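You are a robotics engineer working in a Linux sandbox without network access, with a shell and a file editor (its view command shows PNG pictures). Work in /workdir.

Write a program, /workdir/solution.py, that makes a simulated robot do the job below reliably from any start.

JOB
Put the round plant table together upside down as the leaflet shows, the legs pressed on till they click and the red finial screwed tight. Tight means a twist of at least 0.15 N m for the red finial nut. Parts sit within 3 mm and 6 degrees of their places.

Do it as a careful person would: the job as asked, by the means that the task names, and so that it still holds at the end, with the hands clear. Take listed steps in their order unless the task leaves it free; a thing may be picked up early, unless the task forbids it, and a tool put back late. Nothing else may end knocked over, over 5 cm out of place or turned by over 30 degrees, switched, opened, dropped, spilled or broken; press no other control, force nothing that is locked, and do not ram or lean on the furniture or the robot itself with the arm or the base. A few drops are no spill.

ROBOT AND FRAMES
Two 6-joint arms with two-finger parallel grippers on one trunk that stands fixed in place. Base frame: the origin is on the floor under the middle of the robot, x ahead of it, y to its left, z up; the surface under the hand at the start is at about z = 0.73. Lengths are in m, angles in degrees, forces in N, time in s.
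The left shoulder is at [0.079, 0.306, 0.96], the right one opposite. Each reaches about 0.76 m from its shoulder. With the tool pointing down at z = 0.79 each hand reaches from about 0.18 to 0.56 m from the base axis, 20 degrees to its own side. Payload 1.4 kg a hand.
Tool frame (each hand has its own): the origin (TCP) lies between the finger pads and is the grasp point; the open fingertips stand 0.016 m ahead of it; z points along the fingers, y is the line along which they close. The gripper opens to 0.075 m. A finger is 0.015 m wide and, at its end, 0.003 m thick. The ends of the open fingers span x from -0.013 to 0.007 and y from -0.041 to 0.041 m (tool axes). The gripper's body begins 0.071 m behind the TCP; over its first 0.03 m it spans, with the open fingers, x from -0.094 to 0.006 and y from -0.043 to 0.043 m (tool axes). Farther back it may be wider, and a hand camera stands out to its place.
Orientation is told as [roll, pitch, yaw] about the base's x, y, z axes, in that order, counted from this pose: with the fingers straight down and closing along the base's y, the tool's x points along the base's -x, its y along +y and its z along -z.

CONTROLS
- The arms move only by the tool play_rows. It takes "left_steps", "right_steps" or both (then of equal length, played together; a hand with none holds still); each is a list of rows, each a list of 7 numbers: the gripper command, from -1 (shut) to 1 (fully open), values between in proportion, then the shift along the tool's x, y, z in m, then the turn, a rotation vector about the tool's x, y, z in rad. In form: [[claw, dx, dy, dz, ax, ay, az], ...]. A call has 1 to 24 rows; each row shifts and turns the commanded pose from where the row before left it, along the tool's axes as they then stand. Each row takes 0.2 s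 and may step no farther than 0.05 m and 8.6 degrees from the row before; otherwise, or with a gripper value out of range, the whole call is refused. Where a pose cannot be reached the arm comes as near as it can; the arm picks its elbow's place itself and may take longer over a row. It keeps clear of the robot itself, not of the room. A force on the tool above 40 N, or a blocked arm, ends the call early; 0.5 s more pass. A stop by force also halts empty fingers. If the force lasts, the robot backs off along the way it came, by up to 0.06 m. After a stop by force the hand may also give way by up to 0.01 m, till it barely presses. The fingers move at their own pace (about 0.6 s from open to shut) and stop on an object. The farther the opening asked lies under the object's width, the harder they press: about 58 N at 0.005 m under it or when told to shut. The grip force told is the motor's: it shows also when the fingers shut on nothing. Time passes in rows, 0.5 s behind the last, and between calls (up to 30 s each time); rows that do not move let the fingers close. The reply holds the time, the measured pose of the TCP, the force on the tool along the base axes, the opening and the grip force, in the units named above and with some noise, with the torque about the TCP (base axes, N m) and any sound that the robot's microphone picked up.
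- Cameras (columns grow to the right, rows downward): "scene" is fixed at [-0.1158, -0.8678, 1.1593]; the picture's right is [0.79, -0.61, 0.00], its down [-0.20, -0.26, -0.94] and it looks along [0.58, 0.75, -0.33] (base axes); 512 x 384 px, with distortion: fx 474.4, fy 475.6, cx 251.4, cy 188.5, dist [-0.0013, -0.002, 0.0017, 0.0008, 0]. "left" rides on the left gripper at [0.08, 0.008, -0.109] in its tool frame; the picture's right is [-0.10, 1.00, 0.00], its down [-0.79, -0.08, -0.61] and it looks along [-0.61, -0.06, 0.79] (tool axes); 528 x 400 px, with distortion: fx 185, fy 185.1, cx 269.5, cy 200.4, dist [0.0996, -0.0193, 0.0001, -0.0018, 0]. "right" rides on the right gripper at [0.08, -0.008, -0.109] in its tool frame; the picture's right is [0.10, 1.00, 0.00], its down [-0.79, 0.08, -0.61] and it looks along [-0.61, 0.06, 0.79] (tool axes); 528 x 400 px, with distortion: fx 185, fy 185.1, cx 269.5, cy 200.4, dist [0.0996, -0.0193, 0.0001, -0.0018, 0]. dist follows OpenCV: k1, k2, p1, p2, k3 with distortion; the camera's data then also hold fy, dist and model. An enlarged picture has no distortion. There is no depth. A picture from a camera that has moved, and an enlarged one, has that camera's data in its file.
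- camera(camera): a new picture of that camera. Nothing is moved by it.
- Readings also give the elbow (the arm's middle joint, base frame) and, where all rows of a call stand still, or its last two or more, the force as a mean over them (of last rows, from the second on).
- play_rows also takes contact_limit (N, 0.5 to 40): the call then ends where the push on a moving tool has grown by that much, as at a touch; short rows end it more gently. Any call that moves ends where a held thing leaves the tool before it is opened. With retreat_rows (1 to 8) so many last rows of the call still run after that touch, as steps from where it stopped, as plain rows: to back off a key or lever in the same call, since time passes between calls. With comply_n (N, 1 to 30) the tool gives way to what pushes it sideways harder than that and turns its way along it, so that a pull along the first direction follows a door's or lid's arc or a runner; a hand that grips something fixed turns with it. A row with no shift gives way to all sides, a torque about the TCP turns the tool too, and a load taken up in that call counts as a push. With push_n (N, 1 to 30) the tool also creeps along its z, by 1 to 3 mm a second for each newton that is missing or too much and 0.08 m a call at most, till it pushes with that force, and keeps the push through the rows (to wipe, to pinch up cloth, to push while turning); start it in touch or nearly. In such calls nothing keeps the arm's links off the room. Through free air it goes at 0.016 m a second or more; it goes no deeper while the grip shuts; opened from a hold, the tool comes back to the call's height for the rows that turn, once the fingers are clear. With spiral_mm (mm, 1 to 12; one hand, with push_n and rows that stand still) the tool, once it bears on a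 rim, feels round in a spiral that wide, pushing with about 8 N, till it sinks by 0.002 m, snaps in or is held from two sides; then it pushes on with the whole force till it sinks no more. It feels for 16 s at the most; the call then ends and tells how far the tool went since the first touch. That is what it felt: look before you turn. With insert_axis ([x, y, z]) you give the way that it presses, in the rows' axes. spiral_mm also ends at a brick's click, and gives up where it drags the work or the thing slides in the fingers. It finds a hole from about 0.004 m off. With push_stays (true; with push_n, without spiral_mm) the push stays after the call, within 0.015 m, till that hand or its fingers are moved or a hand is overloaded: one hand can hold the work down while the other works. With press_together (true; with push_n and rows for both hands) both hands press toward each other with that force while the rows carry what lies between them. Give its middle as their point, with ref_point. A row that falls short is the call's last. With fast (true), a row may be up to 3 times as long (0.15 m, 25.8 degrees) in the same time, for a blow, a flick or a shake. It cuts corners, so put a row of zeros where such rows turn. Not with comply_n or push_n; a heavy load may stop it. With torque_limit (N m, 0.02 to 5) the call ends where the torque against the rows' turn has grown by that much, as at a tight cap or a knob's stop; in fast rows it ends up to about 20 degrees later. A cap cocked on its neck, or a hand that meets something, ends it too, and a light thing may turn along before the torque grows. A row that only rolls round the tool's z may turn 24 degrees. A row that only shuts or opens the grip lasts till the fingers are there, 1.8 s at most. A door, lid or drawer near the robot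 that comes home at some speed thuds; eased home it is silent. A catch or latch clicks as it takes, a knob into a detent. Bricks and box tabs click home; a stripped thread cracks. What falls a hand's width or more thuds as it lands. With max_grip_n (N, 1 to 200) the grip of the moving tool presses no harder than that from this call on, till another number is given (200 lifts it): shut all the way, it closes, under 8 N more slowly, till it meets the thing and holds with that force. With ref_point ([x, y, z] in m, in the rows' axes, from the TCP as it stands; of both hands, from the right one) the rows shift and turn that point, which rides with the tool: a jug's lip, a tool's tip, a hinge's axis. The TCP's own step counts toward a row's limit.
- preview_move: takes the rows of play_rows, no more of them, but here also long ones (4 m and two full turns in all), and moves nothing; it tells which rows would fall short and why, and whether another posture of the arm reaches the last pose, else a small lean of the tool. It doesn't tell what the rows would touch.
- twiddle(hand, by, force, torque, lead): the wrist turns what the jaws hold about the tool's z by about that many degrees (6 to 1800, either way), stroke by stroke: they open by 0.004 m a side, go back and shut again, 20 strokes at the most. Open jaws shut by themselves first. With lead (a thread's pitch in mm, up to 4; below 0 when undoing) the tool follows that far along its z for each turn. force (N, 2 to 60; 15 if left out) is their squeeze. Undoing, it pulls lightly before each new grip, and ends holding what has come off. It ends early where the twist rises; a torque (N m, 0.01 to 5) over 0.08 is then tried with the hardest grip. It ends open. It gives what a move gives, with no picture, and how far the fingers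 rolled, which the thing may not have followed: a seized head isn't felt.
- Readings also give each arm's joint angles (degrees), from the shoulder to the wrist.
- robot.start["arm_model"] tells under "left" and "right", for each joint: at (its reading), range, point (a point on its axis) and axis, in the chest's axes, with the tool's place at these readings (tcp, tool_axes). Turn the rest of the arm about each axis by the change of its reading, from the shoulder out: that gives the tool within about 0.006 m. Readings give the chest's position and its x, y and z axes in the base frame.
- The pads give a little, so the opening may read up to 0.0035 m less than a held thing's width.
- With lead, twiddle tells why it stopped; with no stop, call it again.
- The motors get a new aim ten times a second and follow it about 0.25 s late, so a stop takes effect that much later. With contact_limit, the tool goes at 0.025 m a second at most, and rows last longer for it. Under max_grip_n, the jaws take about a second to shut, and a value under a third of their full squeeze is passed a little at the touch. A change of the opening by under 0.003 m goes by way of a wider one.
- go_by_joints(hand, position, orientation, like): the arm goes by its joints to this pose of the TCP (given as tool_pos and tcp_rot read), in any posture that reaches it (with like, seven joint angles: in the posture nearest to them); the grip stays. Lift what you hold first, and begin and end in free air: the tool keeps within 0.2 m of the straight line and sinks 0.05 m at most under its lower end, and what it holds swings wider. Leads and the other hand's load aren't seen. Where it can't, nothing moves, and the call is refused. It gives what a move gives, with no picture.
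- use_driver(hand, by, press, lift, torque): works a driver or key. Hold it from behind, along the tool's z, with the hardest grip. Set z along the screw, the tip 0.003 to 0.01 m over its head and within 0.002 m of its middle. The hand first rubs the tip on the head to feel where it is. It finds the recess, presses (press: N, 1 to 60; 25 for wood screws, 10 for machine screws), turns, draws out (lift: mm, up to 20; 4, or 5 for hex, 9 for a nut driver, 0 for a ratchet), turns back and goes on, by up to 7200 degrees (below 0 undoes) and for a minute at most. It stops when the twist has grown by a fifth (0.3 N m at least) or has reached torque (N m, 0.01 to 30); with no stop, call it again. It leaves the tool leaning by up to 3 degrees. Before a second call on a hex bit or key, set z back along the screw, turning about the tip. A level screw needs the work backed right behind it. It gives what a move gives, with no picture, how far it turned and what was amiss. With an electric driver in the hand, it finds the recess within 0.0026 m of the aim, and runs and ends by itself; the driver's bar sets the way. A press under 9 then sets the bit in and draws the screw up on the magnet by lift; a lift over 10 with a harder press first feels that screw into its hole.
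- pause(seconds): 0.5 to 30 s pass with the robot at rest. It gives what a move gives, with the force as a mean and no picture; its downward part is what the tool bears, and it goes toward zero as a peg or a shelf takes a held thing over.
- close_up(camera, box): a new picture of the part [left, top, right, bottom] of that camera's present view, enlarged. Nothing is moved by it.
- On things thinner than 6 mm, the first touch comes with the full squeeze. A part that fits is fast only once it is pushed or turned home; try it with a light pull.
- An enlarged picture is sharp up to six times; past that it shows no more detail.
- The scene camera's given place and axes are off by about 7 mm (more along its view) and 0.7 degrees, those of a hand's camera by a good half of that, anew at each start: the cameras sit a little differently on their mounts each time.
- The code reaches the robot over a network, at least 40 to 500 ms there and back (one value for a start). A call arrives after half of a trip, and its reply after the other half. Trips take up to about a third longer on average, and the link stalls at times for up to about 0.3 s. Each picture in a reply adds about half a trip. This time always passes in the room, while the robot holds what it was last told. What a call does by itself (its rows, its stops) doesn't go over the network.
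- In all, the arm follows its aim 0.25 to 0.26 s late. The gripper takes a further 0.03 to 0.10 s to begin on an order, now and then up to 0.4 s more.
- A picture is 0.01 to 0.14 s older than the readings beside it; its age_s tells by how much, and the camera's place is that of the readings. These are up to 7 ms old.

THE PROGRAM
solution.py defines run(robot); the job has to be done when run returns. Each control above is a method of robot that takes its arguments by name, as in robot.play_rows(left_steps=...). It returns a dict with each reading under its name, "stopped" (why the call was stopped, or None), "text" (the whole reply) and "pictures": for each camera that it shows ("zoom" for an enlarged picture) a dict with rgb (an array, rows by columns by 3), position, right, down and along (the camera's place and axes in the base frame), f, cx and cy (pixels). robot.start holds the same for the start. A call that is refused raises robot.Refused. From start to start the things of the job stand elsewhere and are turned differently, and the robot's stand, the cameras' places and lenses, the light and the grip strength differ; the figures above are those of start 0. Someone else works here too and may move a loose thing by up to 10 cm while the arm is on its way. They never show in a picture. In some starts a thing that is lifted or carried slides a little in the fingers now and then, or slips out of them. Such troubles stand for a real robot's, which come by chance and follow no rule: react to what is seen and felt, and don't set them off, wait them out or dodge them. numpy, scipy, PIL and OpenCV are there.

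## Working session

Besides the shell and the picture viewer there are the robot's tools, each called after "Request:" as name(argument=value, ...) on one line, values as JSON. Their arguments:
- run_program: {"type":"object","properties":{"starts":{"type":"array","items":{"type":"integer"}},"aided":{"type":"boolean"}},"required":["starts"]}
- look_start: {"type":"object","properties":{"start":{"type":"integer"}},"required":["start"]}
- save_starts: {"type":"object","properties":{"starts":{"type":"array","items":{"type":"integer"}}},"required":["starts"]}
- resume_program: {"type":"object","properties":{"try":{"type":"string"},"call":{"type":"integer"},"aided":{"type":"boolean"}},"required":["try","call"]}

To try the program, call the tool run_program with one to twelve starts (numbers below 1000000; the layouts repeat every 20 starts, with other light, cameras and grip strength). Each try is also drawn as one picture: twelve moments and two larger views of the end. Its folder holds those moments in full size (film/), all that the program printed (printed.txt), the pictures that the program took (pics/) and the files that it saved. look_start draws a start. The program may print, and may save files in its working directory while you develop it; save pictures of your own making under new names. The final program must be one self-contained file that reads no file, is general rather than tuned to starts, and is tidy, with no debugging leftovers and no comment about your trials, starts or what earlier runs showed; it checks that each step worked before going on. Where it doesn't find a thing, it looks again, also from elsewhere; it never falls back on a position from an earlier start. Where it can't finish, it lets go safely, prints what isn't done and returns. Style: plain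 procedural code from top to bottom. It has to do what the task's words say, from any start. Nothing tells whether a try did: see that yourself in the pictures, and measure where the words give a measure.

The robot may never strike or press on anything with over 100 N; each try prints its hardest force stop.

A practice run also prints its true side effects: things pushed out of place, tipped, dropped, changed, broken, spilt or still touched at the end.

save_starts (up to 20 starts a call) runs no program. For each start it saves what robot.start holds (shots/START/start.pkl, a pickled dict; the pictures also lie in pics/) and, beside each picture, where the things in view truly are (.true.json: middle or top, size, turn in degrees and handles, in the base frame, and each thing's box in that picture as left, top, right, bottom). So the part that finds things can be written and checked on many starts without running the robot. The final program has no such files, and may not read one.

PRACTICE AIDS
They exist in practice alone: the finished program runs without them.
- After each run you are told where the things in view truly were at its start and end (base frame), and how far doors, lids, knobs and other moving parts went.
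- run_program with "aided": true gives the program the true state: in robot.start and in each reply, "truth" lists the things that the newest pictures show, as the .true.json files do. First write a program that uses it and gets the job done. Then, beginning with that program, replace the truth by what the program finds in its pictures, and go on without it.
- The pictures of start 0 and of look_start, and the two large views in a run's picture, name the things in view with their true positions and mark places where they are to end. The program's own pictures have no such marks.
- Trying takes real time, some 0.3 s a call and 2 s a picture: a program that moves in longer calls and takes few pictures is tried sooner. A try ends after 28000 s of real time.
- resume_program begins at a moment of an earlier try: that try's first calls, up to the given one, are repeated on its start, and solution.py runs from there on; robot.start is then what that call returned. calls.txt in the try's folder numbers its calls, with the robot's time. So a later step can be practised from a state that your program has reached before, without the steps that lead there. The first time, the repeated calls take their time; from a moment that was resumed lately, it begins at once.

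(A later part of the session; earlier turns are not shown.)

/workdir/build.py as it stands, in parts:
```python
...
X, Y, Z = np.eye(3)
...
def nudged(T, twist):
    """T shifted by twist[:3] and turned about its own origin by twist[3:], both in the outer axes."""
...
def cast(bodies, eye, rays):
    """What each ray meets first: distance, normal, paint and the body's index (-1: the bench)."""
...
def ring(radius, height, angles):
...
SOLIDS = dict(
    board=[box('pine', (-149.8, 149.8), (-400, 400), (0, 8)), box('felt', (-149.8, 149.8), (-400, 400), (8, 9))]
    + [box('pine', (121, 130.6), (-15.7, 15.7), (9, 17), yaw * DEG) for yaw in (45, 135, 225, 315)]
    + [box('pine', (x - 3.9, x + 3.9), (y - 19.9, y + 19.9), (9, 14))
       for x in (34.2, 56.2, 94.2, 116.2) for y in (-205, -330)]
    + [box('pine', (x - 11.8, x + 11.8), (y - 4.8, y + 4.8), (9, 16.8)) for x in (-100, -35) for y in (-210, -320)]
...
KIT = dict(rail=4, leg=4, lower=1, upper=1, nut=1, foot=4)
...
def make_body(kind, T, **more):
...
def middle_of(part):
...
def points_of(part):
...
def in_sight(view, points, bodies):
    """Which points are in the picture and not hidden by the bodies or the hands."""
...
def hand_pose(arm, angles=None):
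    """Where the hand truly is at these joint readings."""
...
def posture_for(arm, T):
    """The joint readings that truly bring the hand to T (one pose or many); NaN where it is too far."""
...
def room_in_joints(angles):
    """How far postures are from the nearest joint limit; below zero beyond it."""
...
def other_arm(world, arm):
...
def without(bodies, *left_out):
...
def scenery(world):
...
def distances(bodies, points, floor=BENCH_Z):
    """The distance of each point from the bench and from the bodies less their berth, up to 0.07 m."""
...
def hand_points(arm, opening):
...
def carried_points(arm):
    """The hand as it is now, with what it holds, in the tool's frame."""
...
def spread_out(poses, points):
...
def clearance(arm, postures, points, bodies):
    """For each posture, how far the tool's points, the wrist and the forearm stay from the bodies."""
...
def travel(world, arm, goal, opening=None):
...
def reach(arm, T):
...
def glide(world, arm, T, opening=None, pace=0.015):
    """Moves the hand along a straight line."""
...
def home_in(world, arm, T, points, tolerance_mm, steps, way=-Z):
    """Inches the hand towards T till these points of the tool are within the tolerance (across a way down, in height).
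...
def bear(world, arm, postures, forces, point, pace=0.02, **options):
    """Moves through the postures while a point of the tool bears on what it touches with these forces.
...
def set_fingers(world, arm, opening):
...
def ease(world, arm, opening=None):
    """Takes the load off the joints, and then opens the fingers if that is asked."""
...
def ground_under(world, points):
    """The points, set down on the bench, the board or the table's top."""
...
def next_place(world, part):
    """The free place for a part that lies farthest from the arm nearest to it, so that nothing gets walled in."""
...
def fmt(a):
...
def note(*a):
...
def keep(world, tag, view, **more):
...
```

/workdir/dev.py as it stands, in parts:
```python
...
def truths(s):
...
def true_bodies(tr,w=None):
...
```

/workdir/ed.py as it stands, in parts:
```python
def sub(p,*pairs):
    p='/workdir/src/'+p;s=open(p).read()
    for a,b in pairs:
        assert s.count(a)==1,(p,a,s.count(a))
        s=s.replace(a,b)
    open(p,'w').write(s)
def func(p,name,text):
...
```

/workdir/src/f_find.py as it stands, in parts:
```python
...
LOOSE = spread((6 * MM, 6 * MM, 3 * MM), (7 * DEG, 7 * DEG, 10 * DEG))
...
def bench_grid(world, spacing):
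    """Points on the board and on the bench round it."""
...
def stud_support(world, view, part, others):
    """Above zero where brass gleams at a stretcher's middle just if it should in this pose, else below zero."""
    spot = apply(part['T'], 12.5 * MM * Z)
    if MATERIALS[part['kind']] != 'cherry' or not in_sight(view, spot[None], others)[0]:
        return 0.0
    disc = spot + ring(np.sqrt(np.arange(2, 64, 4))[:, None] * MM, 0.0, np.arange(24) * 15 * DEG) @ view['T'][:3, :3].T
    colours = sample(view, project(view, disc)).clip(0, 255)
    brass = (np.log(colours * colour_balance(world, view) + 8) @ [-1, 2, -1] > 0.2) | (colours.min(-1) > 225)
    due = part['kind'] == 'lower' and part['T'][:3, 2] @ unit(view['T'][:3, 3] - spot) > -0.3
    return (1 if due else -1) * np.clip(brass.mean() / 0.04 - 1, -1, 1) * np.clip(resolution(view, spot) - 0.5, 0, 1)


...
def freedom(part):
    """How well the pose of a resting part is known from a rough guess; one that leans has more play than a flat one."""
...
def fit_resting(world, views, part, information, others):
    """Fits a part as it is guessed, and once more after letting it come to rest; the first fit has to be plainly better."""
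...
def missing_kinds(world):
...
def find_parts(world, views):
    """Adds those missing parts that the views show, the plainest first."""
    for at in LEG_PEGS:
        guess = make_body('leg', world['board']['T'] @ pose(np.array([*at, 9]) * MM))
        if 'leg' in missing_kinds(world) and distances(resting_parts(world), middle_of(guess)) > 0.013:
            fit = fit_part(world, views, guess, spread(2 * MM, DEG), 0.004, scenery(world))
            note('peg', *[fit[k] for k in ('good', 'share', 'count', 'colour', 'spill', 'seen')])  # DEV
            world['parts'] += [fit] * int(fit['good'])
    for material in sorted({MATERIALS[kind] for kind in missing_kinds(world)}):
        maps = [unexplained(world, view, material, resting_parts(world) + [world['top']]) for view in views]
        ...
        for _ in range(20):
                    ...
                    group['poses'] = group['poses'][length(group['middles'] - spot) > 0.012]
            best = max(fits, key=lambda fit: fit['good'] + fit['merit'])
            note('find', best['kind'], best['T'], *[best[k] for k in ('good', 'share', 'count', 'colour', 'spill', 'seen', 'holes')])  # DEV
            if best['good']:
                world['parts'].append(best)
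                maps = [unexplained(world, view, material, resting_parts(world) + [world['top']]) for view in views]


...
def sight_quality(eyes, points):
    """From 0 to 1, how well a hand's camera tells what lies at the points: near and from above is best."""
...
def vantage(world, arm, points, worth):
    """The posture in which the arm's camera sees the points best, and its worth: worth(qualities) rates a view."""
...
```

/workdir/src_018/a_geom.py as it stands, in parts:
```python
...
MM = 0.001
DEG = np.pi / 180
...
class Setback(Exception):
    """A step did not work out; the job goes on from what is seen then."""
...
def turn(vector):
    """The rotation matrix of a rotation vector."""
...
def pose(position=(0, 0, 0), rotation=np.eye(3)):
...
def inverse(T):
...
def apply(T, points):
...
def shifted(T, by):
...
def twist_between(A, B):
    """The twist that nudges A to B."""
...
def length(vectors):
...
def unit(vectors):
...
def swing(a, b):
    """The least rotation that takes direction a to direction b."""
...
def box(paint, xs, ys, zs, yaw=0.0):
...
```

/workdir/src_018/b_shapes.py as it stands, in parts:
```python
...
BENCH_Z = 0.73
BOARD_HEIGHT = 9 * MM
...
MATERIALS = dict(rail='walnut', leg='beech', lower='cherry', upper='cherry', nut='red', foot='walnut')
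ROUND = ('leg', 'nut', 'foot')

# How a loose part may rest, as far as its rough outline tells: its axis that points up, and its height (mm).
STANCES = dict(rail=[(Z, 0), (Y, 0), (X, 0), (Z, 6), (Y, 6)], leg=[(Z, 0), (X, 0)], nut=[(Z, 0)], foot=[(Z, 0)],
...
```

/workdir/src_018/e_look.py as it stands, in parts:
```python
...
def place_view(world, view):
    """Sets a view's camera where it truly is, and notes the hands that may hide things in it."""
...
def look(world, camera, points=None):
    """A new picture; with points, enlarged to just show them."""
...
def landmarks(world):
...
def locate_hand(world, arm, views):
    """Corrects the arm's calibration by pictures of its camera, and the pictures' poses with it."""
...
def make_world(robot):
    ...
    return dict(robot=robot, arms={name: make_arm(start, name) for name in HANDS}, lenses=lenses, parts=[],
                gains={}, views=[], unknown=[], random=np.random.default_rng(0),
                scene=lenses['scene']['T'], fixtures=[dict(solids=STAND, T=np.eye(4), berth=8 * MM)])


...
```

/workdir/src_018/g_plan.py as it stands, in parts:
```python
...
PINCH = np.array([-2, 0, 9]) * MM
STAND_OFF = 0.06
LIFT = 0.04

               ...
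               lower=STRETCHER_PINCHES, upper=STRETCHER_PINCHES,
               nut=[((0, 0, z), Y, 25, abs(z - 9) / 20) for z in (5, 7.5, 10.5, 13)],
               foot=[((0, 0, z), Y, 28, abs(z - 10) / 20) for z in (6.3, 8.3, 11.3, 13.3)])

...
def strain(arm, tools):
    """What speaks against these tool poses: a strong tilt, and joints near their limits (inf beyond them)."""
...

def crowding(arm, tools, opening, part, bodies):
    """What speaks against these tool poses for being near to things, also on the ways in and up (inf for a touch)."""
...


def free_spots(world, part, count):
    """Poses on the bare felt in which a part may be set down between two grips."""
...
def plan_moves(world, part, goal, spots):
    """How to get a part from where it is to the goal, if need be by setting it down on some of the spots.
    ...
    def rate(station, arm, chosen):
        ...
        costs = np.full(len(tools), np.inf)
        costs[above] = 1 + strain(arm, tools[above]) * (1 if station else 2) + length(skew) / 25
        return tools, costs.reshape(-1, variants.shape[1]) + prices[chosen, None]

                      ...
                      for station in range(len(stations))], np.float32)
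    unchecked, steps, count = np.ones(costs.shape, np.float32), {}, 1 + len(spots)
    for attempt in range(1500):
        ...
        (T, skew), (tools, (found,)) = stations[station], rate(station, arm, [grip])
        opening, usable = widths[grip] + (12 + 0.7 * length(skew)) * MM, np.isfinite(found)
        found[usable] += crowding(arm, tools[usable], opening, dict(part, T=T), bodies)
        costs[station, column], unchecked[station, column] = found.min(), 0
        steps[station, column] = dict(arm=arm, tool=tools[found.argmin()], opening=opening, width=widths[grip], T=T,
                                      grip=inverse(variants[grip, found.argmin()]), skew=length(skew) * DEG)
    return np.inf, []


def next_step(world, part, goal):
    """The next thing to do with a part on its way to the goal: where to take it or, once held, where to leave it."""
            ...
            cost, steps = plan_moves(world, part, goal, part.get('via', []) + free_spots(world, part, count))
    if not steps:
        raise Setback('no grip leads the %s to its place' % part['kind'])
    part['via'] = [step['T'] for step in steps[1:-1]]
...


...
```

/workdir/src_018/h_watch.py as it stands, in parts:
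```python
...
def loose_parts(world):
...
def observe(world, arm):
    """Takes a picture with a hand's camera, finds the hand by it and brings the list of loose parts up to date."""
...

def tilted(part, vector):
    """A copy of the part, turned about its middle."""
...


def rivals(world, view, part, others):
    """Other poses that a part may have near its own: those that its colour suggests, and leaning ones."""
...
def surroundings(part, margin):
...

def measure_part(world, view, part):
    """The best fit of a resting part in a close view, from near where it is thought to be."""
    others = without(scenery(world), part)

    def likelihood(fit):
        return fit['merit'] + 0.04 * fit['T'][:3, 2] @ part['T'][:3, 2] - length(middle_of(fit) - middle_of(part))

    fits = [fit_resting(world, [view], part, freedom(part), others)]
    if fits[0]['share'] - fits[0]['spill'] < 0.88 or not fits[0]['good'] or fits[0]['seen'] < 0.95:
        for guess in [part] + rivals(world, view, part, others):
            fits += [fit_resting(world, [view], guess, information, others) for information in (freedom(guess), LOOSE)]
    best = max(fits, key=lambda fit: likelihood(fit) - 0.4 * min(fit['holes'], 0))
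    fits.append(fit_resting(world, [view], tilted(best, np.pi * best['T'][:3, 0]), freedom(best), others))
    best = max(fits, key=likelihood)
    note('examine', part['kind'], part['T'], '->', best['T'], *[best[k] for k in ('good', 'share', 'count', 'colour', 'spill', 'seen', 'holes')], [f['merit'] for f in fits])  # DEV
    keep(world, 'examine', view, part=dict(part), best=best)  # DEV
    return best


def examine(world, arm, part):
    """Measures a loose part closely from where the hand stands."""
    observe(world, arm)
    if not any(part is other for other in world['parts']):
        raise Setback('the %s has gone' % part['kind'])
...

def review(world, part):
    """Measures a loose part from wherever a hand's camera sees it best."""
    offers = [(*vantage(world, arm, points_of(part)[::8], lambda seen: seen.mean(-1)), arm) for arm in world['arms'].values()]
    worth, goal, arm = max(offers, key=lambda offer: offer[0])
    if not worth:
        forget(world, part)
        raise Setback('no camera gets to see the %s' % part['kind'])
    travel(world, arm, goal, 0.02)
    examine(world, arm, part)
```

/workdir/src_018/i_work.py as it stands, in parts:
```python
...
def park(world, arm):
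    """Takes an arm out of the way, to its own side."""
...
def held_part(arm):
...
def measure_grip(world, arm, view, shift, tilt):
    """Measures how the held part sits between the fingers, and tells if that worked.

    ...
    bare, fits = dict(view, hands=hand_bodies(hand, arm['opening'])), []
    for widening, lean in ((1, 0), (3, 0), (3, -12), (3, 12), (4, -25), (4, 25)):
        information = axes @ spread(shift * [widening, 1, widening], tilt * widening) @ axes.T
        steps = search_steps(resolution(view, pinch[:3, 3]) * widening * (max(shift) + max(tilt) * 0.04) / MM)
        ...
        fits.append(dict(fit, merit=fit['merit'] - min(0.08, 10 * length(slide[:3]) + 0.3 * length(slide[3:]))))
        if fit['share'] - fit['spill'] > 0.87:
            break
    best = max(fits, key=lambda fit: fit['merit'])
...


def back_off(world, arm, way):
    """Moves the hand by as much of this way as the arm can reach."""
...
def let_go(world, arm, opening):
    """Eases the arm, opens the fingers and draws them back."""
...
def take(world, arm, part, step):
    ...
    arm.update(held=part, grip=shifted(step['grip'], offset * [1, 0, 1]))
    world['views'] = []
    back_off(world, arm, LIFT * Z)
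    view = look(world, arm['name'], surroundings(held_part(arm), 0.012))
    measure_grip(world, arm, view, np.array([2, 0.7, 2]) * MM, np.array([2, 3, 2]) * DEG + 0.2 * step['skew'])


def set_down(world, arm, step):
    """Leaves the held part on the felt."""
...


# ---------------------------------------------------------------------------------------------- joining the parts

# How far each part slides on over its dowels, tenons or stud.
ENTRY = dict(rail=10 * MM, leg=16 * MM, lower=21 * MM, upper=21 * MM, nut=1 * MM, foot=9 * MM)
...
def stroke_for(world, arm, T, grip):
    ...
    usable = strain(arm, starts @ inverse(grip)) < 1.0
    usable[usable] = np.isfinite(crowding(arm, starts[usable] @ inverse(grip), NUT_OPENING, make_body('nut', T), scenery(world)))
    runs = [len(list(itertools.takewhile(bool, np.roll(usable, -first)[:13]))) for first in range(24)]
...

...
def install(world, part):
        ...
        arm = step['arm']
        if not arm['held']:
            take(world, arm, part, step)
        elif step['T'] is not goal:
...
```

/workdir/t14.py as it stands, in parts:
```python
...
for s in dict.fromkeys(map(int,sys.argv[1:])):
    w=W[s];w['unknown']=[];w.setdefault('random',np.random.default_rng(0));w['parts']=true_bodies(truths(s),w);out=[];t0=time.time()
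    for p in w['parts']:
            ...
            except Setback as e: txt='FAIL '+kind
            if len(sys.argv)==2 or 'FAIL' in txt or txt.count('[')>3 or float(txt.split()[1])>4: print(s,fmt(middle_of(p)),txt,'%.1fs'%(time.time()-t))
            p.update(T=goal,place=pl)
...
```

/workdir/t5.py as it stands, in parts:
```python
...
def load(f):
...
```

```bash
cd /workdir; export OMP_NUM_THREADS=1; cat > /tmp/e.py <<'E'
import sys;sys.path.insert(0,'/workdir')
from ed import *
sub('f_find.py',('''    due = part['kind'] == 'lower' and part['T'][:3, 2] @ unit(view['T'][:3, 3] - spot) > -0.3
    return (1 if due else -1) * np''','''    due = -1 if part['kind'] == 'upper' else 1 if part['T'][:3, 2] @ unit(view['T'][:3, 3] - spot) > -0.3 else -0.5
    return due * np'''),
('''            best = max(fits, key=lambda fit: fit['good'] + fit['merit'])
''','''            best = max(fits, key=lambda fit: fit['good'] + fit['merit'])
            refuted = any(other['kind'] == best['kind'] and length(middle_of(other) - middle_of(best)) < 0.01
                          for other in world['mistaken'])
'''),("            if best['good']:\n","            if best['good'] and not refuted:\n"),
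("world['parts'] += [fit] * int(fit['good'])","world['parts'] += [dict(fit, measured=True)] * int(fit['good'])"))
sub('e_look.py',("gains={}, views=[], unknown=[],","gains={}, views=[], mistaken=[], unknown=[], tried=[],"))
sub('i_work.py',("    world['views'] = []\n","    drop_views(world)\n"))
func('h_watch.py','forget','''
def drop_views(world):
    """Discards the pictures that the search goes by, since things have moved."""
    world.update(views=[], mistaken=[])


def forget(world, part):
    """Strikes a part that is not where it was thought to be: either it has been moved, or it never was there."""
    note('forget', part['kind'], part['T'], 'measured' in part)  # DEV
    world.update(parts=without(world['parts'], part), mistaken=world['mistaken'] + [part])
    if 'measured' in part:
        drop_views(world)
''')
func('h_watch.py','search','')
func('h_watch.py','measure_part','''
def measure_part(world, view, part):
    """The best fit of a resting part in a close view, from near where it is thought to be."""
    others = without(scenery(world), part)

    def likelihood(fit):
        return fit['merit'] + 0.04 * fit['T'][:3, 2] @ part['T'][:3, 2] - length(middle_of(fit) - middle_of(part))

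    fits = [fit_resting(world, [view], part, freedom(part), others)]
    if fits[0]['share'] - fits[0]['spill'] < 0.88 or not fits[0]['good'] or fits[0]['seen'] < 0.95:
        for guess in [part] + rivals(world, view, part, others):
            fits += [fit_resting(world, [view], guess, information, others) for information in (freedom(guess), LOOSE)]
    best = max(fits, key=lambda fit: likelihood(fit) - 0.4 * min(fit['holes'], 0))
    # The outline alone tells neither which side is up nor one stretcher from the other.
    alike = [tilted(best, np.pi * best['T'][:3, 0])]
    if part['kind'] in TWINS and not any(other['kind'] in TWINS for other in landmarks(world)):
        alike += [make_body(TWINS[part['kind']], guess['T']) for guess in (best, alike[0])]
    fits += [fit_resting(world, [view], guess, freedom(guess), others) for guess in alike]
    best = max(fits, key=likelihood)
    note('examine', part['kind'], part['T'], '->', best['kind'], best['T'], *[best[k] for k in ('good', 'share', 'count', 'colour', 'spill', 'seen', 'holes')], [f['merit'] for f in fits])  # DEV
    keep(world, 'examine', view, part=dict(part), best=best)  # DEV
    return best
''')
func('h_watch.py','examine','''
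def is_listed(world, part):
    return any(part is other for other in world['parts'])


def examine(world, arm, part):
    """Measures a loose part closely from where the hand stands, and tells if it is there."""
    if not is_listed(world, part):
        return False
    view = look(world, arm['name'], surroundings(part, 0.012))
    locate_hand(world, arm, [view])
    fit = measure_part(world, view, part)
    if fit['good']:
        for other in loose_parts(world):
            if other['kind'] == fit['kind'] != part['kind']:
                other.update(make_body(part['kind'], other['T']))
        part.update(fit, measured=True)
    return fit['good']
''')
func('h_watch.py','review','''
def review(world, part):
    """Measures a loose part from where a hand stands or else from where it is seen best; strikes it if it is not there."""
    points = points_of(part)[::4]

    def quality(arm):
        view = place_view(world, dict(world['lenses'][arm['name']]))
        seen = in_sight(view, points, without(scenery(world), part))
        return sight_quality(view['T'][:3, 3], middle_of(part)) * (seen.mean() > 0.9)

    arm = max(world['arms'].values(), key=quality)
    if not is_listed(world, part) or quality(arm) > 0.4 and examine(world, arm, part):
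        return
    if go_and_look(world, points, lambda seen: seen.mean(-1) + seen.min(-1)):
        arm = max(world['arms'].values(), key=quality)
    if is_listed(world, part) and not examine(world, arm, part):
        forget(world, part)


def search(world, kinds):
    """Looks the bench over from ever new places till all parts of these kinds are found or no view is worth taking."""
    cells = bench_grid(world, 0.035) + 0.012 * Z
    cells = cells[distances(world['fixtures'], cells + 0.04 * Z) > 0]
    near = np.all(np.abs(apply(inverse(world['board']['T']), cells))[:, :2] < (0.22, 0.47), 1)
    weights, known = np.where(near, 1.0, 0.25), np.zeros(len(cells))
    for _ in range(14):
        if not any(view['camera'] == 'scene' for view in world['views']):
            for arm in world['arms'].values():
                observe(world, arm)
            world['views'].append(look(world, 'scene'))
        for view in world['views']:
            if view['camera'] != 'scene':
                known = np.maximum(known, in_sight(view, cells, scenery(world)) * sight_quality(view['T'][:3, 3], cells))
        find_parts(world, world['views'])
        unseen = [box('hand', (-200, 300), (-480, 480), (0, 166))]
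        world['unknown'] = [dict(solids=unseen, T=world['board']['T'])] * ('leg' in missing_kinds(world))
        for part in [part for part in loose_parts(world) if 'measured' not in part]:
            review(world, part)
        note('search', missing_kinds(world))  # DEV
        if not set(kinds) & set(missing_kinds(world)):
            break
        if not go_and_look(world, cells, lambda seen: np.maximum(seen - 0.8 * known, 0) ** 2 @ weights):
            break
    world['unknown'] = []
    drop_views(world)
''')
sub('h_watch.py',('''def tilted(''','''def go_and_look(world, points, worth):
    """Observes the points from the best place that a hand's camera can get to; tells the arm, if there is one."""
    offers = [(*vantage(world, arm, points, worth), arm) for arm in world['arms'].values()]
    for value, goal, arm in sorted(offers, key=lambda offer: -offer[0]):
        with suppress(Setback):
            if value:
                travel(world, arm, goal, None if arm['held'] else 0.02)
                observe(world, arm)
                return arm


def tilted('''),
('''    if go_and_look(world, points, lambda seen: seen.mean(-1) + seen.min(-1)):
        arm = max(world['arms'].values(), key=quality)
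''','''    arm = go_and_look(world, points, lambda seen: seen.mean(-1) + seen.min(-1)) or arm
'''))
E
python3 /tmp/e.py; sed -n 1,30p src/a_geom.py
```

```text
"""Puts the round plant table together upside down, in the order of its leaflet.

Every part, the parts board and the hands have a solid model. Poses are found by fitting the edges of these models
to the pictures. The parts board is the reference: each picture of a hand camera tells where that hand truly is, and
this feeds a running calibration of the arm.
"""
import itertools

import cv2
import numpy as np
from scipy.optimize import linprog
from scipy.sparse.csgraph import dijkstra
from scipy.spatial import ConvexHull

MM = 0.001
DEG = np.pi / 180
X, Y, Z = np.eye(3)
HANDS = ('left', 'right')


class Setback(Exception):
    """A step did not work out; the job goes on from what is seen then."""


class Stop(Setback):
    """The robot ended a move early."""


# ---------------------------------------------------------------------------------------------------------- poses
```

```bash
cd /workdir; export OMP_NUM_THREADS=1; cat > /tmp/e.py <<'E'
import sys;sys.path.insert(0,'/workdir')
from ed import *
sub('a_geom.py',("import itertools\n","import itertools\nfrom contextlib import suppress\n"))
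sub('b_shapes.py',("ROUND = ('leg', 'nut', 'foot')\n","ROUND = ('leg', 'nut', 'foot')\nTWINS = dict(lower='upper', upper='lower')\n"))
sub('g_plan.py',('''               nut=[((0, 0, z), Y, 25, abs(z - 9) / 20) for z in (5, 7.5, 10.5, 13)],
               foot=[((0, 0, z), Y, 28, abs(z - 10) / 20) for z in (6.3, 8.3, 11.3, 13.3)])''',
'''               nut=[((0, 0, z), Y, 25, (z - 8.5) ** 2 / 70) for z in (2.5, 5, 7.5, 10.5, 13, 15)],
               foot=[((0, 0, z), Y, 28, (z - 9.8) ** 2 / 70) for z in (2.1, 4.1, 6.3, 8.3, 11.3, 13.3, 15.5, 17.5)])'''),
('''        costs[above] = 1 + strain(arm, tools[above]) * (1 if station else 2) + length(skew) / 25
''','''        costs[above] = 1 + strain(arm, tools[above]) * (1 if station else 2) + abs(skew[0]) / 12 + abs(skew[1]) / 25
        for failed in world['tried']:
            costs += 0.8 * (length(spread_out(tools, tips) - apply(failed, tips)).max(1) < 0.05)
'''),
('''        opening, usable = widths[grip] + (12 + 0.7 * length(skew)) * MM, np.isfinite(found)
        found[usable] += crowding(arm, tools[usable], opening, dict(part, T=T), bodies)
''','''        usable, plain = np.isfinite(found), found.copy()
        for spare, price in ((12, 0), (7, 0.6)):
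            opening = widths[grip] + (spare + 0.7 * length(skew)) * MM
            found[usable] = plain[usable] + price + crowding(arm, tools[usable], opening, [dict(part, T=T)], bodies)
            if np.isfinite(found.min()):
                break
'''),
('''    unchecked, steps, count =''','''    if holder and 'misfit' in part:
        costs[0, ::len(grips)] = np.inf
    unchecked, steps, count ='''))
func('g_plan.py','crowding','''
def crowding(arm, tools, opening, gripped, bodies):
    """What speaks against these tool poses for being near to things, also on the ways in and up (inf for a touch)."""
    costs, points = np.zeros(len(tools)), hand_points(arm, opening)
    for back, up in ((0, 0), (0, 0.006), (0, LIFT), (STAND_OFF, 0), (0, LIFT / 2), (0.015, 0), (0.035, 0)):
        left = np.flatnonzero(np.isfinite(costs))
        postures = posture_for(arm, pose(up * Z) @ tools[left] @ pose(-back * Z))
        costs[left[room_in_joints(postures) < 0.5 * DEG]] = np.inf
        postures, left = postures[np.isfinite(costs[left])], np.flatnonzero(np.isfinite(costs))
        if not len(left):
            return costs
        gaps = clearance(arm, postures, points, bodies + gripped * (back + up == 0))
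        wanted = 0.007 + 0.1 * (back + up)
        costs[left] += np.where(gaps > MM, 0.5 * (back + up > 0) * np.maximum(1 - gaps / wanted, 0) ** 2, np.inf)
    wider = distances(bodies, spread_out(tools[left], hand_points(arm, opening + 4 * MM)), floor=0).min(1)
    costs[left] += np.clip(1 - wider / MM, 0, 2)
    return costs
''')
sub('i_work.py',("NUT_OPENING, make_body('nut', T), scenery","NUT_OPENING, [make_body('nut', T)], scenery"),
('''    for widening, lean in ((1, 0), (3, 0), (3, -12), (3, 12), (4, -25), (4, 25)):
''','''    rolled = [(3, way * lean) for lean in range(50, 180, 30) for way in (-1, 1) if part['kind'] in ('nut', 'foot')]
    for widening, lean in [(1, 0), (3, 0), (3, -12), (3, 12), (4, -25), (4, 25)] + rolled:
'''),
('''        if fit['share'] - fit['spill'] > 0.87:
''','''        if max(fit['share'] - fit['spill'] for fit in fits) > (0.87 if len(fits) < 6 else 0.8):
'''))
func('i_work.py','take','''
def approach(world, arm, part, step):
    """Brings the fingers to a loose part; tells the tool's pose, or None if the part lies otherwise than planned for."""
    before, kind = part['T'], part['kind']
    park(world, other_arm(world, arm))
    world['tried'].append(step['tool'])
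    travel(world, arm, reach(arm, step['tool'] @ pose(-STAND_OFF * Z)), step['opening'])
    observe(world, arm)
    if not examine(world, arm, part) or part['kind'] != kind:
        review(world, part)
        raise Setback('the %s is not seen where it was' % kind)
    if kind in ROUND:
        part['T'] = pose(part['T'][:3, 3], swing(before[:3, 2], part['T'][:3, 2]) @ before[:3, :3])
    tool = part['T'] @ inverse(before) @ step['tool']
    change = twist_between(step['tool'], tool)
    if length(change[:3]) > 0.008 or length(change[3:]) > 6 * DEG or room_in_joints(posture_for(arm, tool)) < 0:
        world['tried'].pop()
        return None
    glide(world, arm, tool @ pose(-0.024 * Z))
    home_in(world, arm, tool @ pose(-0.022 * Z), [PINCH], (1.6, 6), 3, tool[:3, 2] / -tool[2, 2])
    return tool


def take(world, arm, part, step):
    """Picks a loose part up, unless a close look shows that it lies otherwise than the step was planned for."""
    tool = approach(world, arm, part, step)
    if tool is None:
        return
    glide(world, arm, tool @ pose(-0.001 * Z), pace=0.01)
    if home_in(world, arm, tool, [PINCH], (2.5, 1.8), 3) > 2.2:
        let_go(world, arm, step['opening'])
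        raise Setback('the fingers do not get down to the %s' % part['kind'])
    set_fingers(world, arm, 0)
    note('closed', arm['opening'] / MM, arm['squeeze'], twist_between(tool, hand_pose(arm)))  # DEV
    if not -5 * MM < arm['opening'] - step['width'] < 4 * MM + 0.02 * step['skew']:
        let_go(world, arm, max(step['opening'], arm['opening'] + 0.01))
        raise Setback('the fingers missed the %s' % part['kind'])
    offset = apply(inverse(hand_pose(arm)) @ tool, PINCH) - PINCH
    arm.update(held=part, grip=shifted(step['grip'], offset * [1, 0, 1]))
    part.pop('misfit', None)
    world['tried'] = []
    drop_views(world)
    back_off(world, arm, LIFT * Z)
    view = look(world, arm['name'], surroundings(held_part(arm), 0.012))
    measure_grip(world, arm, view, np.array([2, 0.7, 2]) * MM, np.array([2, 3, 2]) * DEG + 0.2 * step['skew'])
''')
sub('i_work.py',('''

# ---------------------------------------------------------------------------------------------- joining the parts''','''

def put_away(world, arm):
    """Leaves the held part anywhere on the bare felt, as near to a resting pose as its grip allows."""
    opening, spots = arm['opening'] + 0.014, np.array(free_spots(world, arm['held'], 200)) @ inverse(arm['grip'])
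    park(world, other_arm(world, arm))
    for tilt in sorted(np.arange(-90, 91, 10) * DEG, key=abs):
        tools = spots @ pose(rotation=turn(tilt * Y))
        tools[:, 2, 3] += BENCH_Z + BOARD_HEIGHT - spread_out(tools, carried_points(arm))[..., 2].min(1)
        tools = tools[np.isfinite(strain(arm, tools))]
        costs = strain(arm, tools) + crowding(arm, pose(2 * MM * Z) @ tools, opening, [], scenery(world))
        if np.isfinite(costs).any():
            return set_down(world, arm, dict(tool=tools[costs.argmin()], opening=opening))
    raise Setback('there is no room to put the %s down' % arm['held']['kind'])


# ---------------------------------------------------------------------------------------------- joining the parts'''),
('''    back_off(world, arm, LIFT * Z)
    raise Setback('the %s does not go on' % part['kind'])''','''    back_off(world, arm, LIFT * Z)
    if part['kind'] != 'leg' or part['tries'] > 2:
        part['misfit'] = True
    raise Setback('the %s does not go on' % part['kind'])'''))
E
python3 /tmp/e.py; sed -i "s/w=W\[s\];w\['unknown'\]=\[\]/w=W[s];w['unknown']=[];w['tried']=[];w['board']['solids']=SOLIDS['board']/" t14.py
(timeout 560 python3 t14.py 1 3 5 12 15 > /tmp/a.txt & timeout 560 python3 t14.py 2 14 17 19 9 16 > /tmp/b.txt; wait); cat /tmp/a.txt /tmp/b.txt | cut -c1-200
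```

```text
1 (592.9 259.0 740.0) foot 5.39 15 [[L 37 1.2] [L 52 1.35] [R 52 1.48] [R 37 1.37]] 2.1s
1 total 6s
3 (527.2 -515.4 736.0) rail 7.67 174 [[R 37 [0 30] 2.55] [R 52 1.95] [L 45 1.71] [L 45 1.47]] 4.4s
3 (574.6 -424.6 736.0) rail 8.06 156 [[R 15 3.53] [R 74 1.89] [L 52 1.31] [L 37 1.33]] 3.2s
3 (205.2 -261.2 739.0) lower 7.26 745 [[L 16 [-8 0] 3.73] [L 14 1.53] [R 0 1] [R 0 1.01]] 10.9s
3 total 21s
5 (320.9 -322.5 736.0) rail 5.28 5 [[R 37 1.17] [R 52 1.31] [R 52 1.39] [R 37 1.41]] 1.5s
5 (632.0 -476.3 754.0) rail 3.18 2 [[R 38 [-8 0] 1.85] [R 37 1.33]] 0.3s
5 (687.0 -330.5 736.0) FAIL rail 4.2s
5 (317.2 88.4 739.0) nut 5.18 4 [[L 37 1.18] [L 52 1.33] [R 52 1.33] [R 37 1.34]] 1.4s
5 (463.6 351.5 740.0) foot 5.6 19 [[L 37 1.2] [L 52 1.35] [L 29 1.14] [L 60 1.92]] 2.1s
5 (673.2 19.3 740.0) FAIL foot 5.8s
5 total 17s
12 (721.3 -379.5 745.0) rail 3.63 2 [[R 52 [-8 0] 2] [R 52 1.63]] 0.3s
12 total 3s
15 (591.9 -478.9 736.0) rail 7.08 93 [[R 30 1.36] [R 59 1.8] [R 37 1.45] [R 52 2.46]] 3.0s
15 total 6s
2 (418.2 -528.4 736.0) rail 7.27 242 [[R 37 1.17] [R 52 1.31] [R 0 1] [R 0 1] [L 37 1.17] [L 52 1.63]] 5.1s
2 total 8s
14 (580.1 -494.1 736.0) rail 7.13 64 [[R 37 [0 18] 2.09] [R 52 1.68] [R 37 1.45] [R 52 1.91]] 2.3s
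14 (586.1 -107.0 736.0) rail 7.08 59 [[R 23 [8 0] 2.53] [R 67 1.7] [L 37 1.17] [L 52 1.68]] 2.3s
14 (580.0 22.0 736.0) rail 7.03 67 [[R 37 2.07] [R 52 1.31] [R 59 2.03] [R 30 1.61]] 2.4s
14 total 9s
17 (632.8 759.3 748.0) FAIL nut 3.9s
17 total 8s
19 (576.5 -339.8 736.0) rail 10.4 453 [[R 7 3.93] [R 7 1.31] [L 30 1.11] [L 59 1.4] [L 52 1.31] [L 37 1.33]] 6.2s
19 total 9s
9 total 3s
16 (583.7 -481.0 745.0) rail 2.67 2 [[R 7 [-8 0] 1.67] [R 0 1]] 0.3s
16 total 3s
```

```bash
cd /workdir; export OMP_NUM_THREADS=1; cat > /tmp/e.py <<'E'
import sys;sys.path.insert(0,'/workdir')
from ed import *
sub('g_plan.py',('''                                      grip=inverse(variants[grip, found.argmin()]), skew=length(skew) * DEG)''',
'''                                      grip=inverse(variants[grip, found.argmin()]), skew=length(skew) * DEG, cost=found.min())'''),
('''def next_step(''','''def touches_on(part):
    """The tool's poses in which the fingertips rest on top of a part, spread out along it if it is long."""
    middle, long = middle_of(part), part['kind'] not in ROUND and abs(part['T'][2, 0]) < 0.5
    crown = middle + (0.2 - cast([part], middle + 0.2 * Z + long * 0.025 * part['T'][:3, 0], -Z[None])[0][0]) * Z
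    yaws = np.arctan2(*part['T'][1::-1, 0]) + np.array([-90, 90]) * DEG if long else np.arange(0, 360, 15) * DEG
    turns = [turn(yaw * Z) @ turn((180 - tilt) * DEG * Y) @ turn(roll * DEG * Z)
             for yaw in yaws for tilt in range(-30 * long, 80, 6) for roll in ((0,) if long else (0, -45, 45, -90, 90))]
    tips = [(np.clip(-5 * R[2], -1, 1) * [6.4, 2.6, 0] + 15.5 * Z) * MM for R in turns]
    return np.array([pose(crown - R @ tip, R) for R, tip in zip(turns, tips)]), long * 0.047


def plan_slide(world, part):
    """How to slide a part along the ground, under the fingertips, to where it is easiest to take; as plan_moves."""
    (touches, opening), bodies, pivot = touches_on(part), without(scenery(world), part), pose(middle_of(part))
    outline, best = points_of(part) + 1.5 * MM * Z, (np.inf, [])
    room = min(distances(bodies, outline, floor=0).min() - 0.5 * MM, MM)
    ways = [np.array([*ring(far, 0.0, heading * DEG), 0, 0, yaw * DEG]) for far in (0.02, 0.04, 0.06)
            for heading in range(0, 360, 30) for yaw in ((0, -25, 25, -50, 50) if opening else (0,))]
    for way in ways:
        moves = np.array([nudged(pivot, share * way) @ inverse(pivot) for share in np.linspace(0, 1, 7)])
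        swept, effort = spread_out(moves, outline), 10 * length(way[:3]) + 0.5 * abs(way[5])
        if effort + 3 > best[0] or distances(bodies, swept, floor=0).min() < room or np.ptp(ground_under(world, swept[-1])[:, 2]):
            continue
        offers = []
        for arm in world['arms'].values():
            joints = room_in_joints(posture_for(arm, moves[::3, None] @ touches)).min(0)
            costs = 0.8 * (1 + touches[:, 2, 2]) + np.maximum(1 - joints / (16 * DEG), 0) ** 2
            chosen = np.argsort(np.where(joints > 2 * DEG, costs, np.inf))[:min(12, np.sum(joints > 2 * DEG))]
            costs = costs[chosen] + np.max([crowding(arm, move @ touches[chosen], opening, [], bodies) for move in moves[::3]], 0)
            offers += [(cost, arm, tool) for cost, tool in zip(costs, touches[chosen]) if np.isfinite(cost)]
        if offers:
            cost, arm, tool = min(offers, key=lambda offer: offer[0])
            slid = dict(part, T=moves[-1] @ part['T'])
            taking = plan_moves(dict(world, parts=without(world['parts'], part), tried=[]), slid, slid['T'], [])[0]
            best = min(best, (effort + cost + taking, [dict(arm=arm, tool=tool, opening=opening, moves=moves)]), key=lambda plan: plan[0])
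    note('plan slide', part['kind'], best[0], [(s['arm']['name'], s['tool'], inverse(pivot) @ s['moves'][-1] @ pivot) for s in best[1]])  # DEV
    return best


def next_step('''),
('''    if not steps:
        raise Setback('no grip leads''','''    if not any(arm['held'] for arm in world['arms'].values()) and (not steps or steps[0]['cost'] > 3):
        steps = plan_slide(world, part)[1] or steps
    if not steps:
        raise Setback('no grip leads'''))
sub('i_work.py',('''def set_down(''','''def slide(world, arm, part, step):
    """Slides a loose part along under the fingertips."""
    tool = approach(world, arm, part, step)
    if tool is None:
        return
    glide(world, arm, shifted(tool, 4 * MM * Z), pace=0.01)
    home_in(world, arm, shifted(tool, 3 * MM * Z), [TIP], (1.5, 2), 3)
    postures = [reach(arm, move @ tool) for move in step['moves']]
    bear(world, arm, postures[:1] * 3 + postures + postures[-1:], -5 * Z, TIP, pace=0.01)
    note('slid', twist_between(tool, hand_pose(arm)), arm['force'] * MM)  # DEV
    ease(world, arm)
    back_off(world, arm, LIFT * Z)
    part['T'] = step['moves'][-1] @ part['T']
    drop_views(world)
    review(world, part)


def set_down('''),
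('''        if not arm['held']:
            take(''','''        if 'moves' in step:
            slide(world, arm, part, step)
        elif not arm['held']:
            take('''))
sub('g_plan.py',("STAND_OFF = 0.06\n","TIP = 15.5 * MM * Z\nSTAND_OFF = 0.06\n"),("(np.clip(-5 * R[2], -1, 1) * [6.4, 2.6, 0] + 15.5 * Z) * MM for","TIP + np.clip(-5 * R[2], -1, 1) * [6.4 * MM, 2.6 * MM, 0] for"))
E
python3 /tmp/e.py; sed -i "s/or 'FAIL' in txt or/or 'FAIL' in txt or 'slide' in txt or/" t14.py
(timeout 560 python3 t14.py 3 19 > /tmp/a.txt & timeout 560 python3 t14.py 5 17 > /tmp/b.txt; wait); cat /tmp/a.txt /tmp/b.txt | cut -c1-200
```

```text
3 (527.2 -515.4 736.0) rail 7.67 174 [[R 37 [0 30] 2.55] [R 52 1.95] [L 45 1.71] [L 45 1.47]] 4.6s
3 (574.6 -424.6 736.0) slide rail 3.28 [[R <575.9 -424.7 759.2 yaw 176.8 tilt 162.0> <20.0 0.0 0.0 yaw -25.0 tilt 0.0>]] 13.5s
3 (205.2 -261.2 739.0) slide lower 2.23 [[R <203.5 -261.1 757.8 yaw 177.8 tilt 174.0> <20.0 0.0 0.0 yaw 0.0 tilt 0.0>]] 12.4s
3 total 33s
19 (576.5 -339.8 736.0) slide rail 2.64 [[R <577.8 -339.7 759.2 yaw -177.7 tilt 162.0> <20.0 0.0 0.0 yaw -25.0 tilt 0.0>]] 8.9s
19 total 12s
5 (320.9 -322.5 736.0) rail 5.28 5 [[R 37 1.17] [R 52 1.31] [R 52 1.39] [R 37 1.41]] 1.6s
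5 (632.0 -476.3 754.0) rail 3.18 2 [[R 38 [-8 0] 1.85] [R 37 1.33]] 0.3s
5 (687.0 -330.5 736.0) FAIL rail 24.4s
5 (317.2 88.4 739.0) nut 5.18 4 [[L 37 1.18] [L 52 1.33] [R 52 1.33] [R 37 1.34]] 1.6s
5 (463.6 351.5 740.0) foot 5.6 19 [[L 37 1.2] [L 52 1.35] [L 29 1.14] [L 60 1.92]] 2.3s
5 (673.2 19.3 740.0) FAIL foot 8.7s
5 total 41s
17 (632.8 759.3 748.0) FAIL nut 5.6s
17 total 10s
```

```bash
cd /workdir; export OMP_NUM_THREADS=1; python3 tab.py 5 17; python3 - <<'E'
import cv2,numpy as np
ims=[cv2.resize(cv2.imread(f'/workdir/shots/{s}/pics/000_{c}.png'),(660,500),interpolation=cv2.INTER_CUBIC) for s in (5,17) for c in ('scene','left','right')]
cv2.imwrite('/workdir/v/m.png',np.vstack([np.hstack(ims[:3]),np.hstack(ims[3:])]))
E
```

```text
== 5 [ 0.1743 -0.9577  1.0737]
  nut: (318,92,739;46,T180) | top: (505,-90,755;-90) | hole: (405,-355,753;-90) | stud: (470,-355,756;-90) | leg: (590,265,817;-90) (590,203,817;-90) (590,141,817;-90) (590,79,817;-90) | rail: (316,-319,736;-77,T90) (625,-477,754;47) (682,-332,736;77,T90) (517,-268,754;-108) | foot: (450,151,749;176) (468,353,740;-105,T180) (529,117,749;118) (673,18,740;-103)
== 17 [-0.446   1.8256  1.5099]
  nut: (631,760,748;-174) | top: (406,410,755;-102) | hole: (253,172,753;-102) | stud: (325,184,756;78) | leg: (563,739,817;-102) (550,679,817;-102) (537,618,817;-102) (524,557,817;-102) | rail: (566,109,745;-28) (282,175,754;84) (226,247,754;-83) (453,240,754;166) | foot: (353,586,749;-18) (229,483,740;-92) (300,631,749;-125) (243,365,749;-133)
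```

View /workdir/v/m.png

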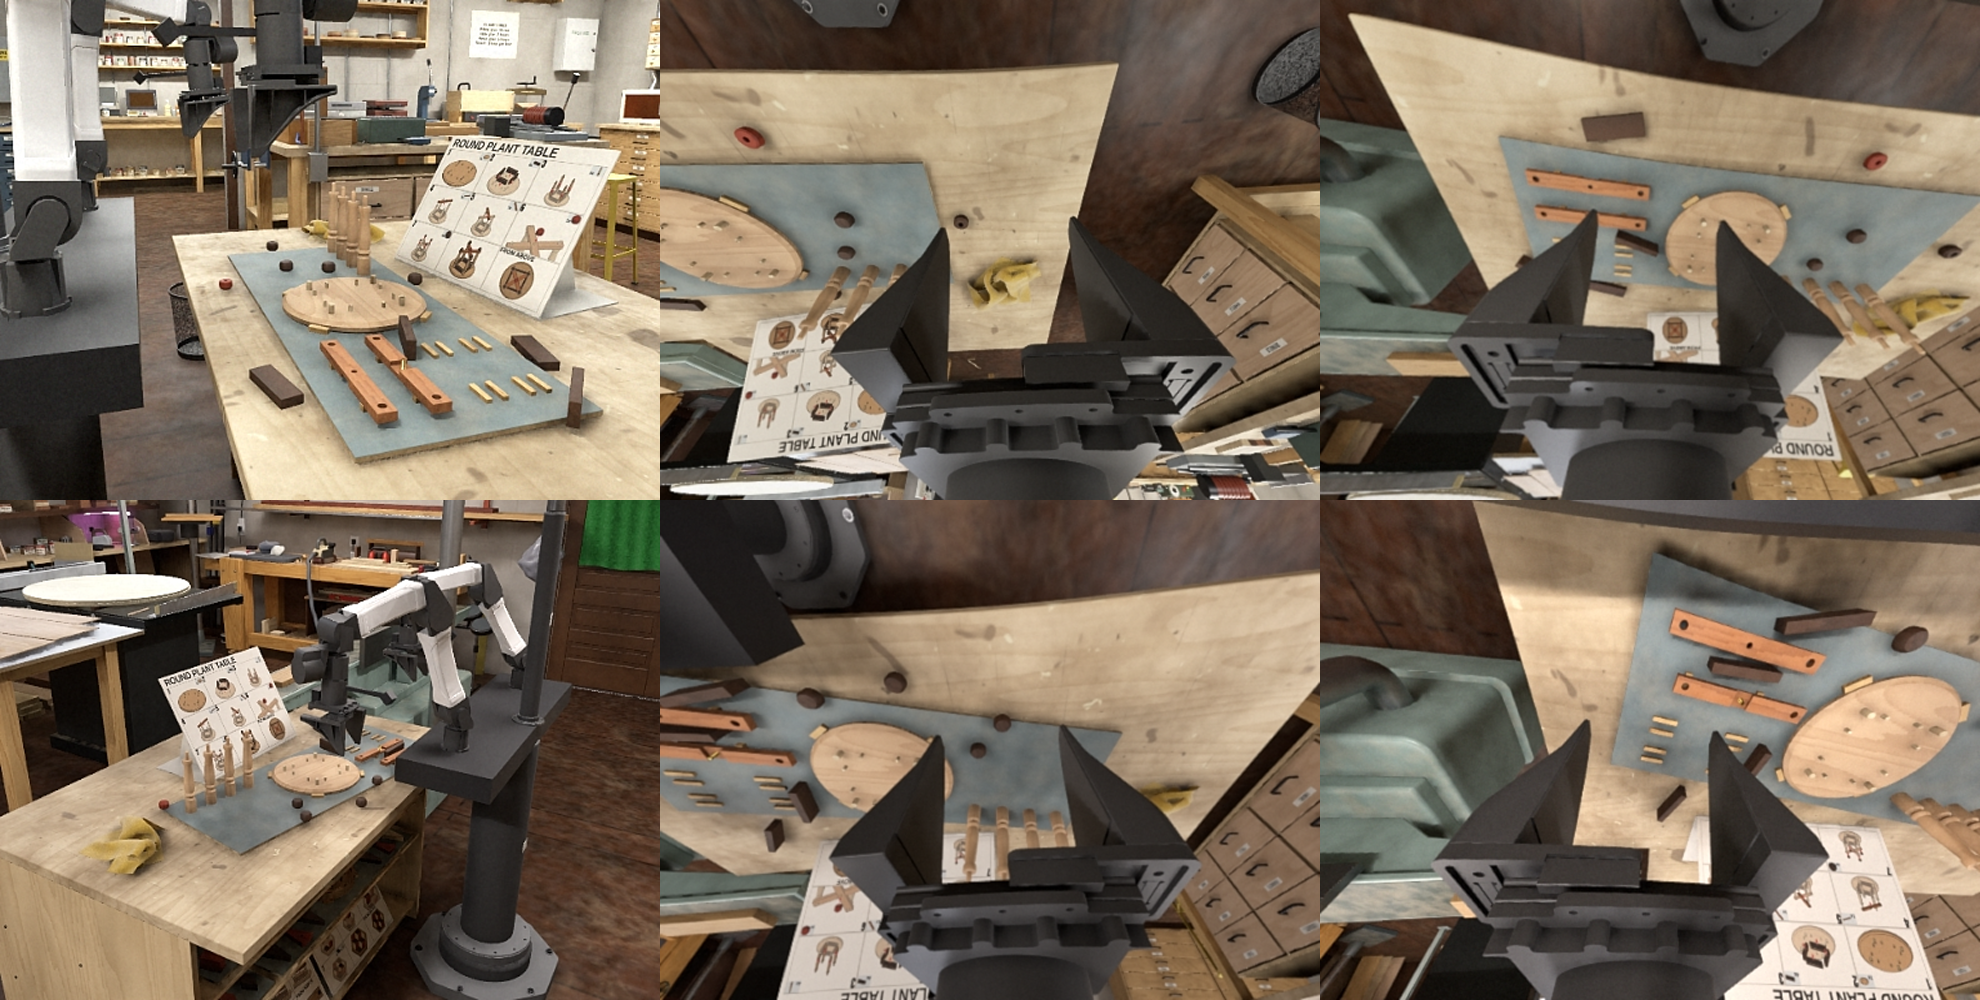

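```bash
cd /workdir; export OMP_NUM_THREADS=1; cat > t35.py <<'E'
from dev import *
W=pickle.load(open('W.pkl','rb'))
def scene(s,kind,at):
    w=W[s];w['unknown']=[];w['tried']=[];w['board']['solids']=SOLIDS['board'];w.setdefault('random',np.random.default_rng(0));w['parts']=true_bodies(truths(s),w)
    for p in w['parts']:
        p['T'][2,3]+=ground_under(w,middle_of(p))[2]-points_of(p)[:,2].min() if p['kind'] not in TWINS else 0
    P=min([p for p in w['parts'] if p['kind']==kind],key=lambda p:length(middle_of(p)[:2]-at))
    for k in KIT:
        if k==kind: break
        for p in w['parts']:
            if p['kind']==k: pl=next_place(w,p);p.update(T=w['top']['T']@pl,place=pl)
    return w,P
if __name__=='__main__':
  for a in ((5,'rail',(.68,-.33)),(5,'foot',(.67,.02)),(17,'nut',(0,0))):
    w,p=scene(*a);T,op=touches_on(p);B=without(scenery(w),p);print(a,len(T),fmt(w['fixtures'][1]['T']))
    for arm in w['arms'].values():
        q=posture_for(arm,T);ok=room_in_joints(q)>0
        for t,qq in list(zip(T[ok],q[ok]))[:400]:
            g=[]
            for back, up in ((0, 0), (0, LIFT), (STAND_OFF, 0)):
                q2=posture_for(arm,pose(up*Z)@t@pose(-back*Z))[None]
                g+=[room_in_joints(q2)[0]/DEG,clearance(arm,q2,hand_points(arm,op),B)[0]/MM]
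            if ok.sum()<20 or g[1]>0 and np.random.rand()<12/ok.sum()*3: print(' ',arm['name'],fmt(t),qq/DEG//1,np.round(g))
E
python3 t35.py 2>&1 | head -70
```

```text
(5, 'rail', (0.68, -0.33)) 38 <742.6 -6.7 732.9 yaw 8.7 tilt 0.1>
  right <683.2 -329.7 759.3 yaw 167.8 tilt 144.0> [ -3.  72. -47.  28.  -6.  10.] [16. 13. 13. 32. 35. 32.]
  right <681.5 -329.3 758.8 yaw 167.8 tilt 138.0> [ -2.  66. -31.  12.  -7.  10.] [32. 13. 31. 32. 49. 32.]
  right <679.9 -329.0 758.1 yaw 167.8 tilt 132.0> [ -2.  62. -19.  -2.  -9.   9.] [43.  2. 43. 28. 61. 28.]
  right <678.4 -328.6 757.3 yaw 167.8 tilt 126.0> [ -2.  61. -11. -15. -10.   8.] [52. -6. 52. 18. 66. 12.]
  right <677.0 -328.3 756.3 yaw 167.8 tilt 120.0> [ -1.  60.  -4. -27. -11.   7.] [53. -5. 59.  1. 53.  0.]
  right <675.7 -328.1 755.2 yaw 167.8 tilt 114.0> [ -1.  61.   1. -39. -12.   6.] [ 46. -20.  51.  -5.  40.  -4.]
  right <674.5 -327.8 753.9 yaw 167.8 tilt 108.0> [ -1.  63.   4. -51. -12.   5.] [ 35. -37.  40.  -3.  27. -18.]
  right <673.5 -327.6 752.5 yaw 167.8 tilt 102.0> [  0.  66.   6. -61. -13.   4.] [ 24. -53.  28. -13.  14. -41.]
(5, 'foot', (0.67, 0.02)) 1680 <742.6 -6.7 732.9 yaw 8.7 tilt 0.1>
(17, 'nut', (0, 0)) 1680 <628.5 380.9 731.9 yaw -1.5 tilt 0.3>
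```

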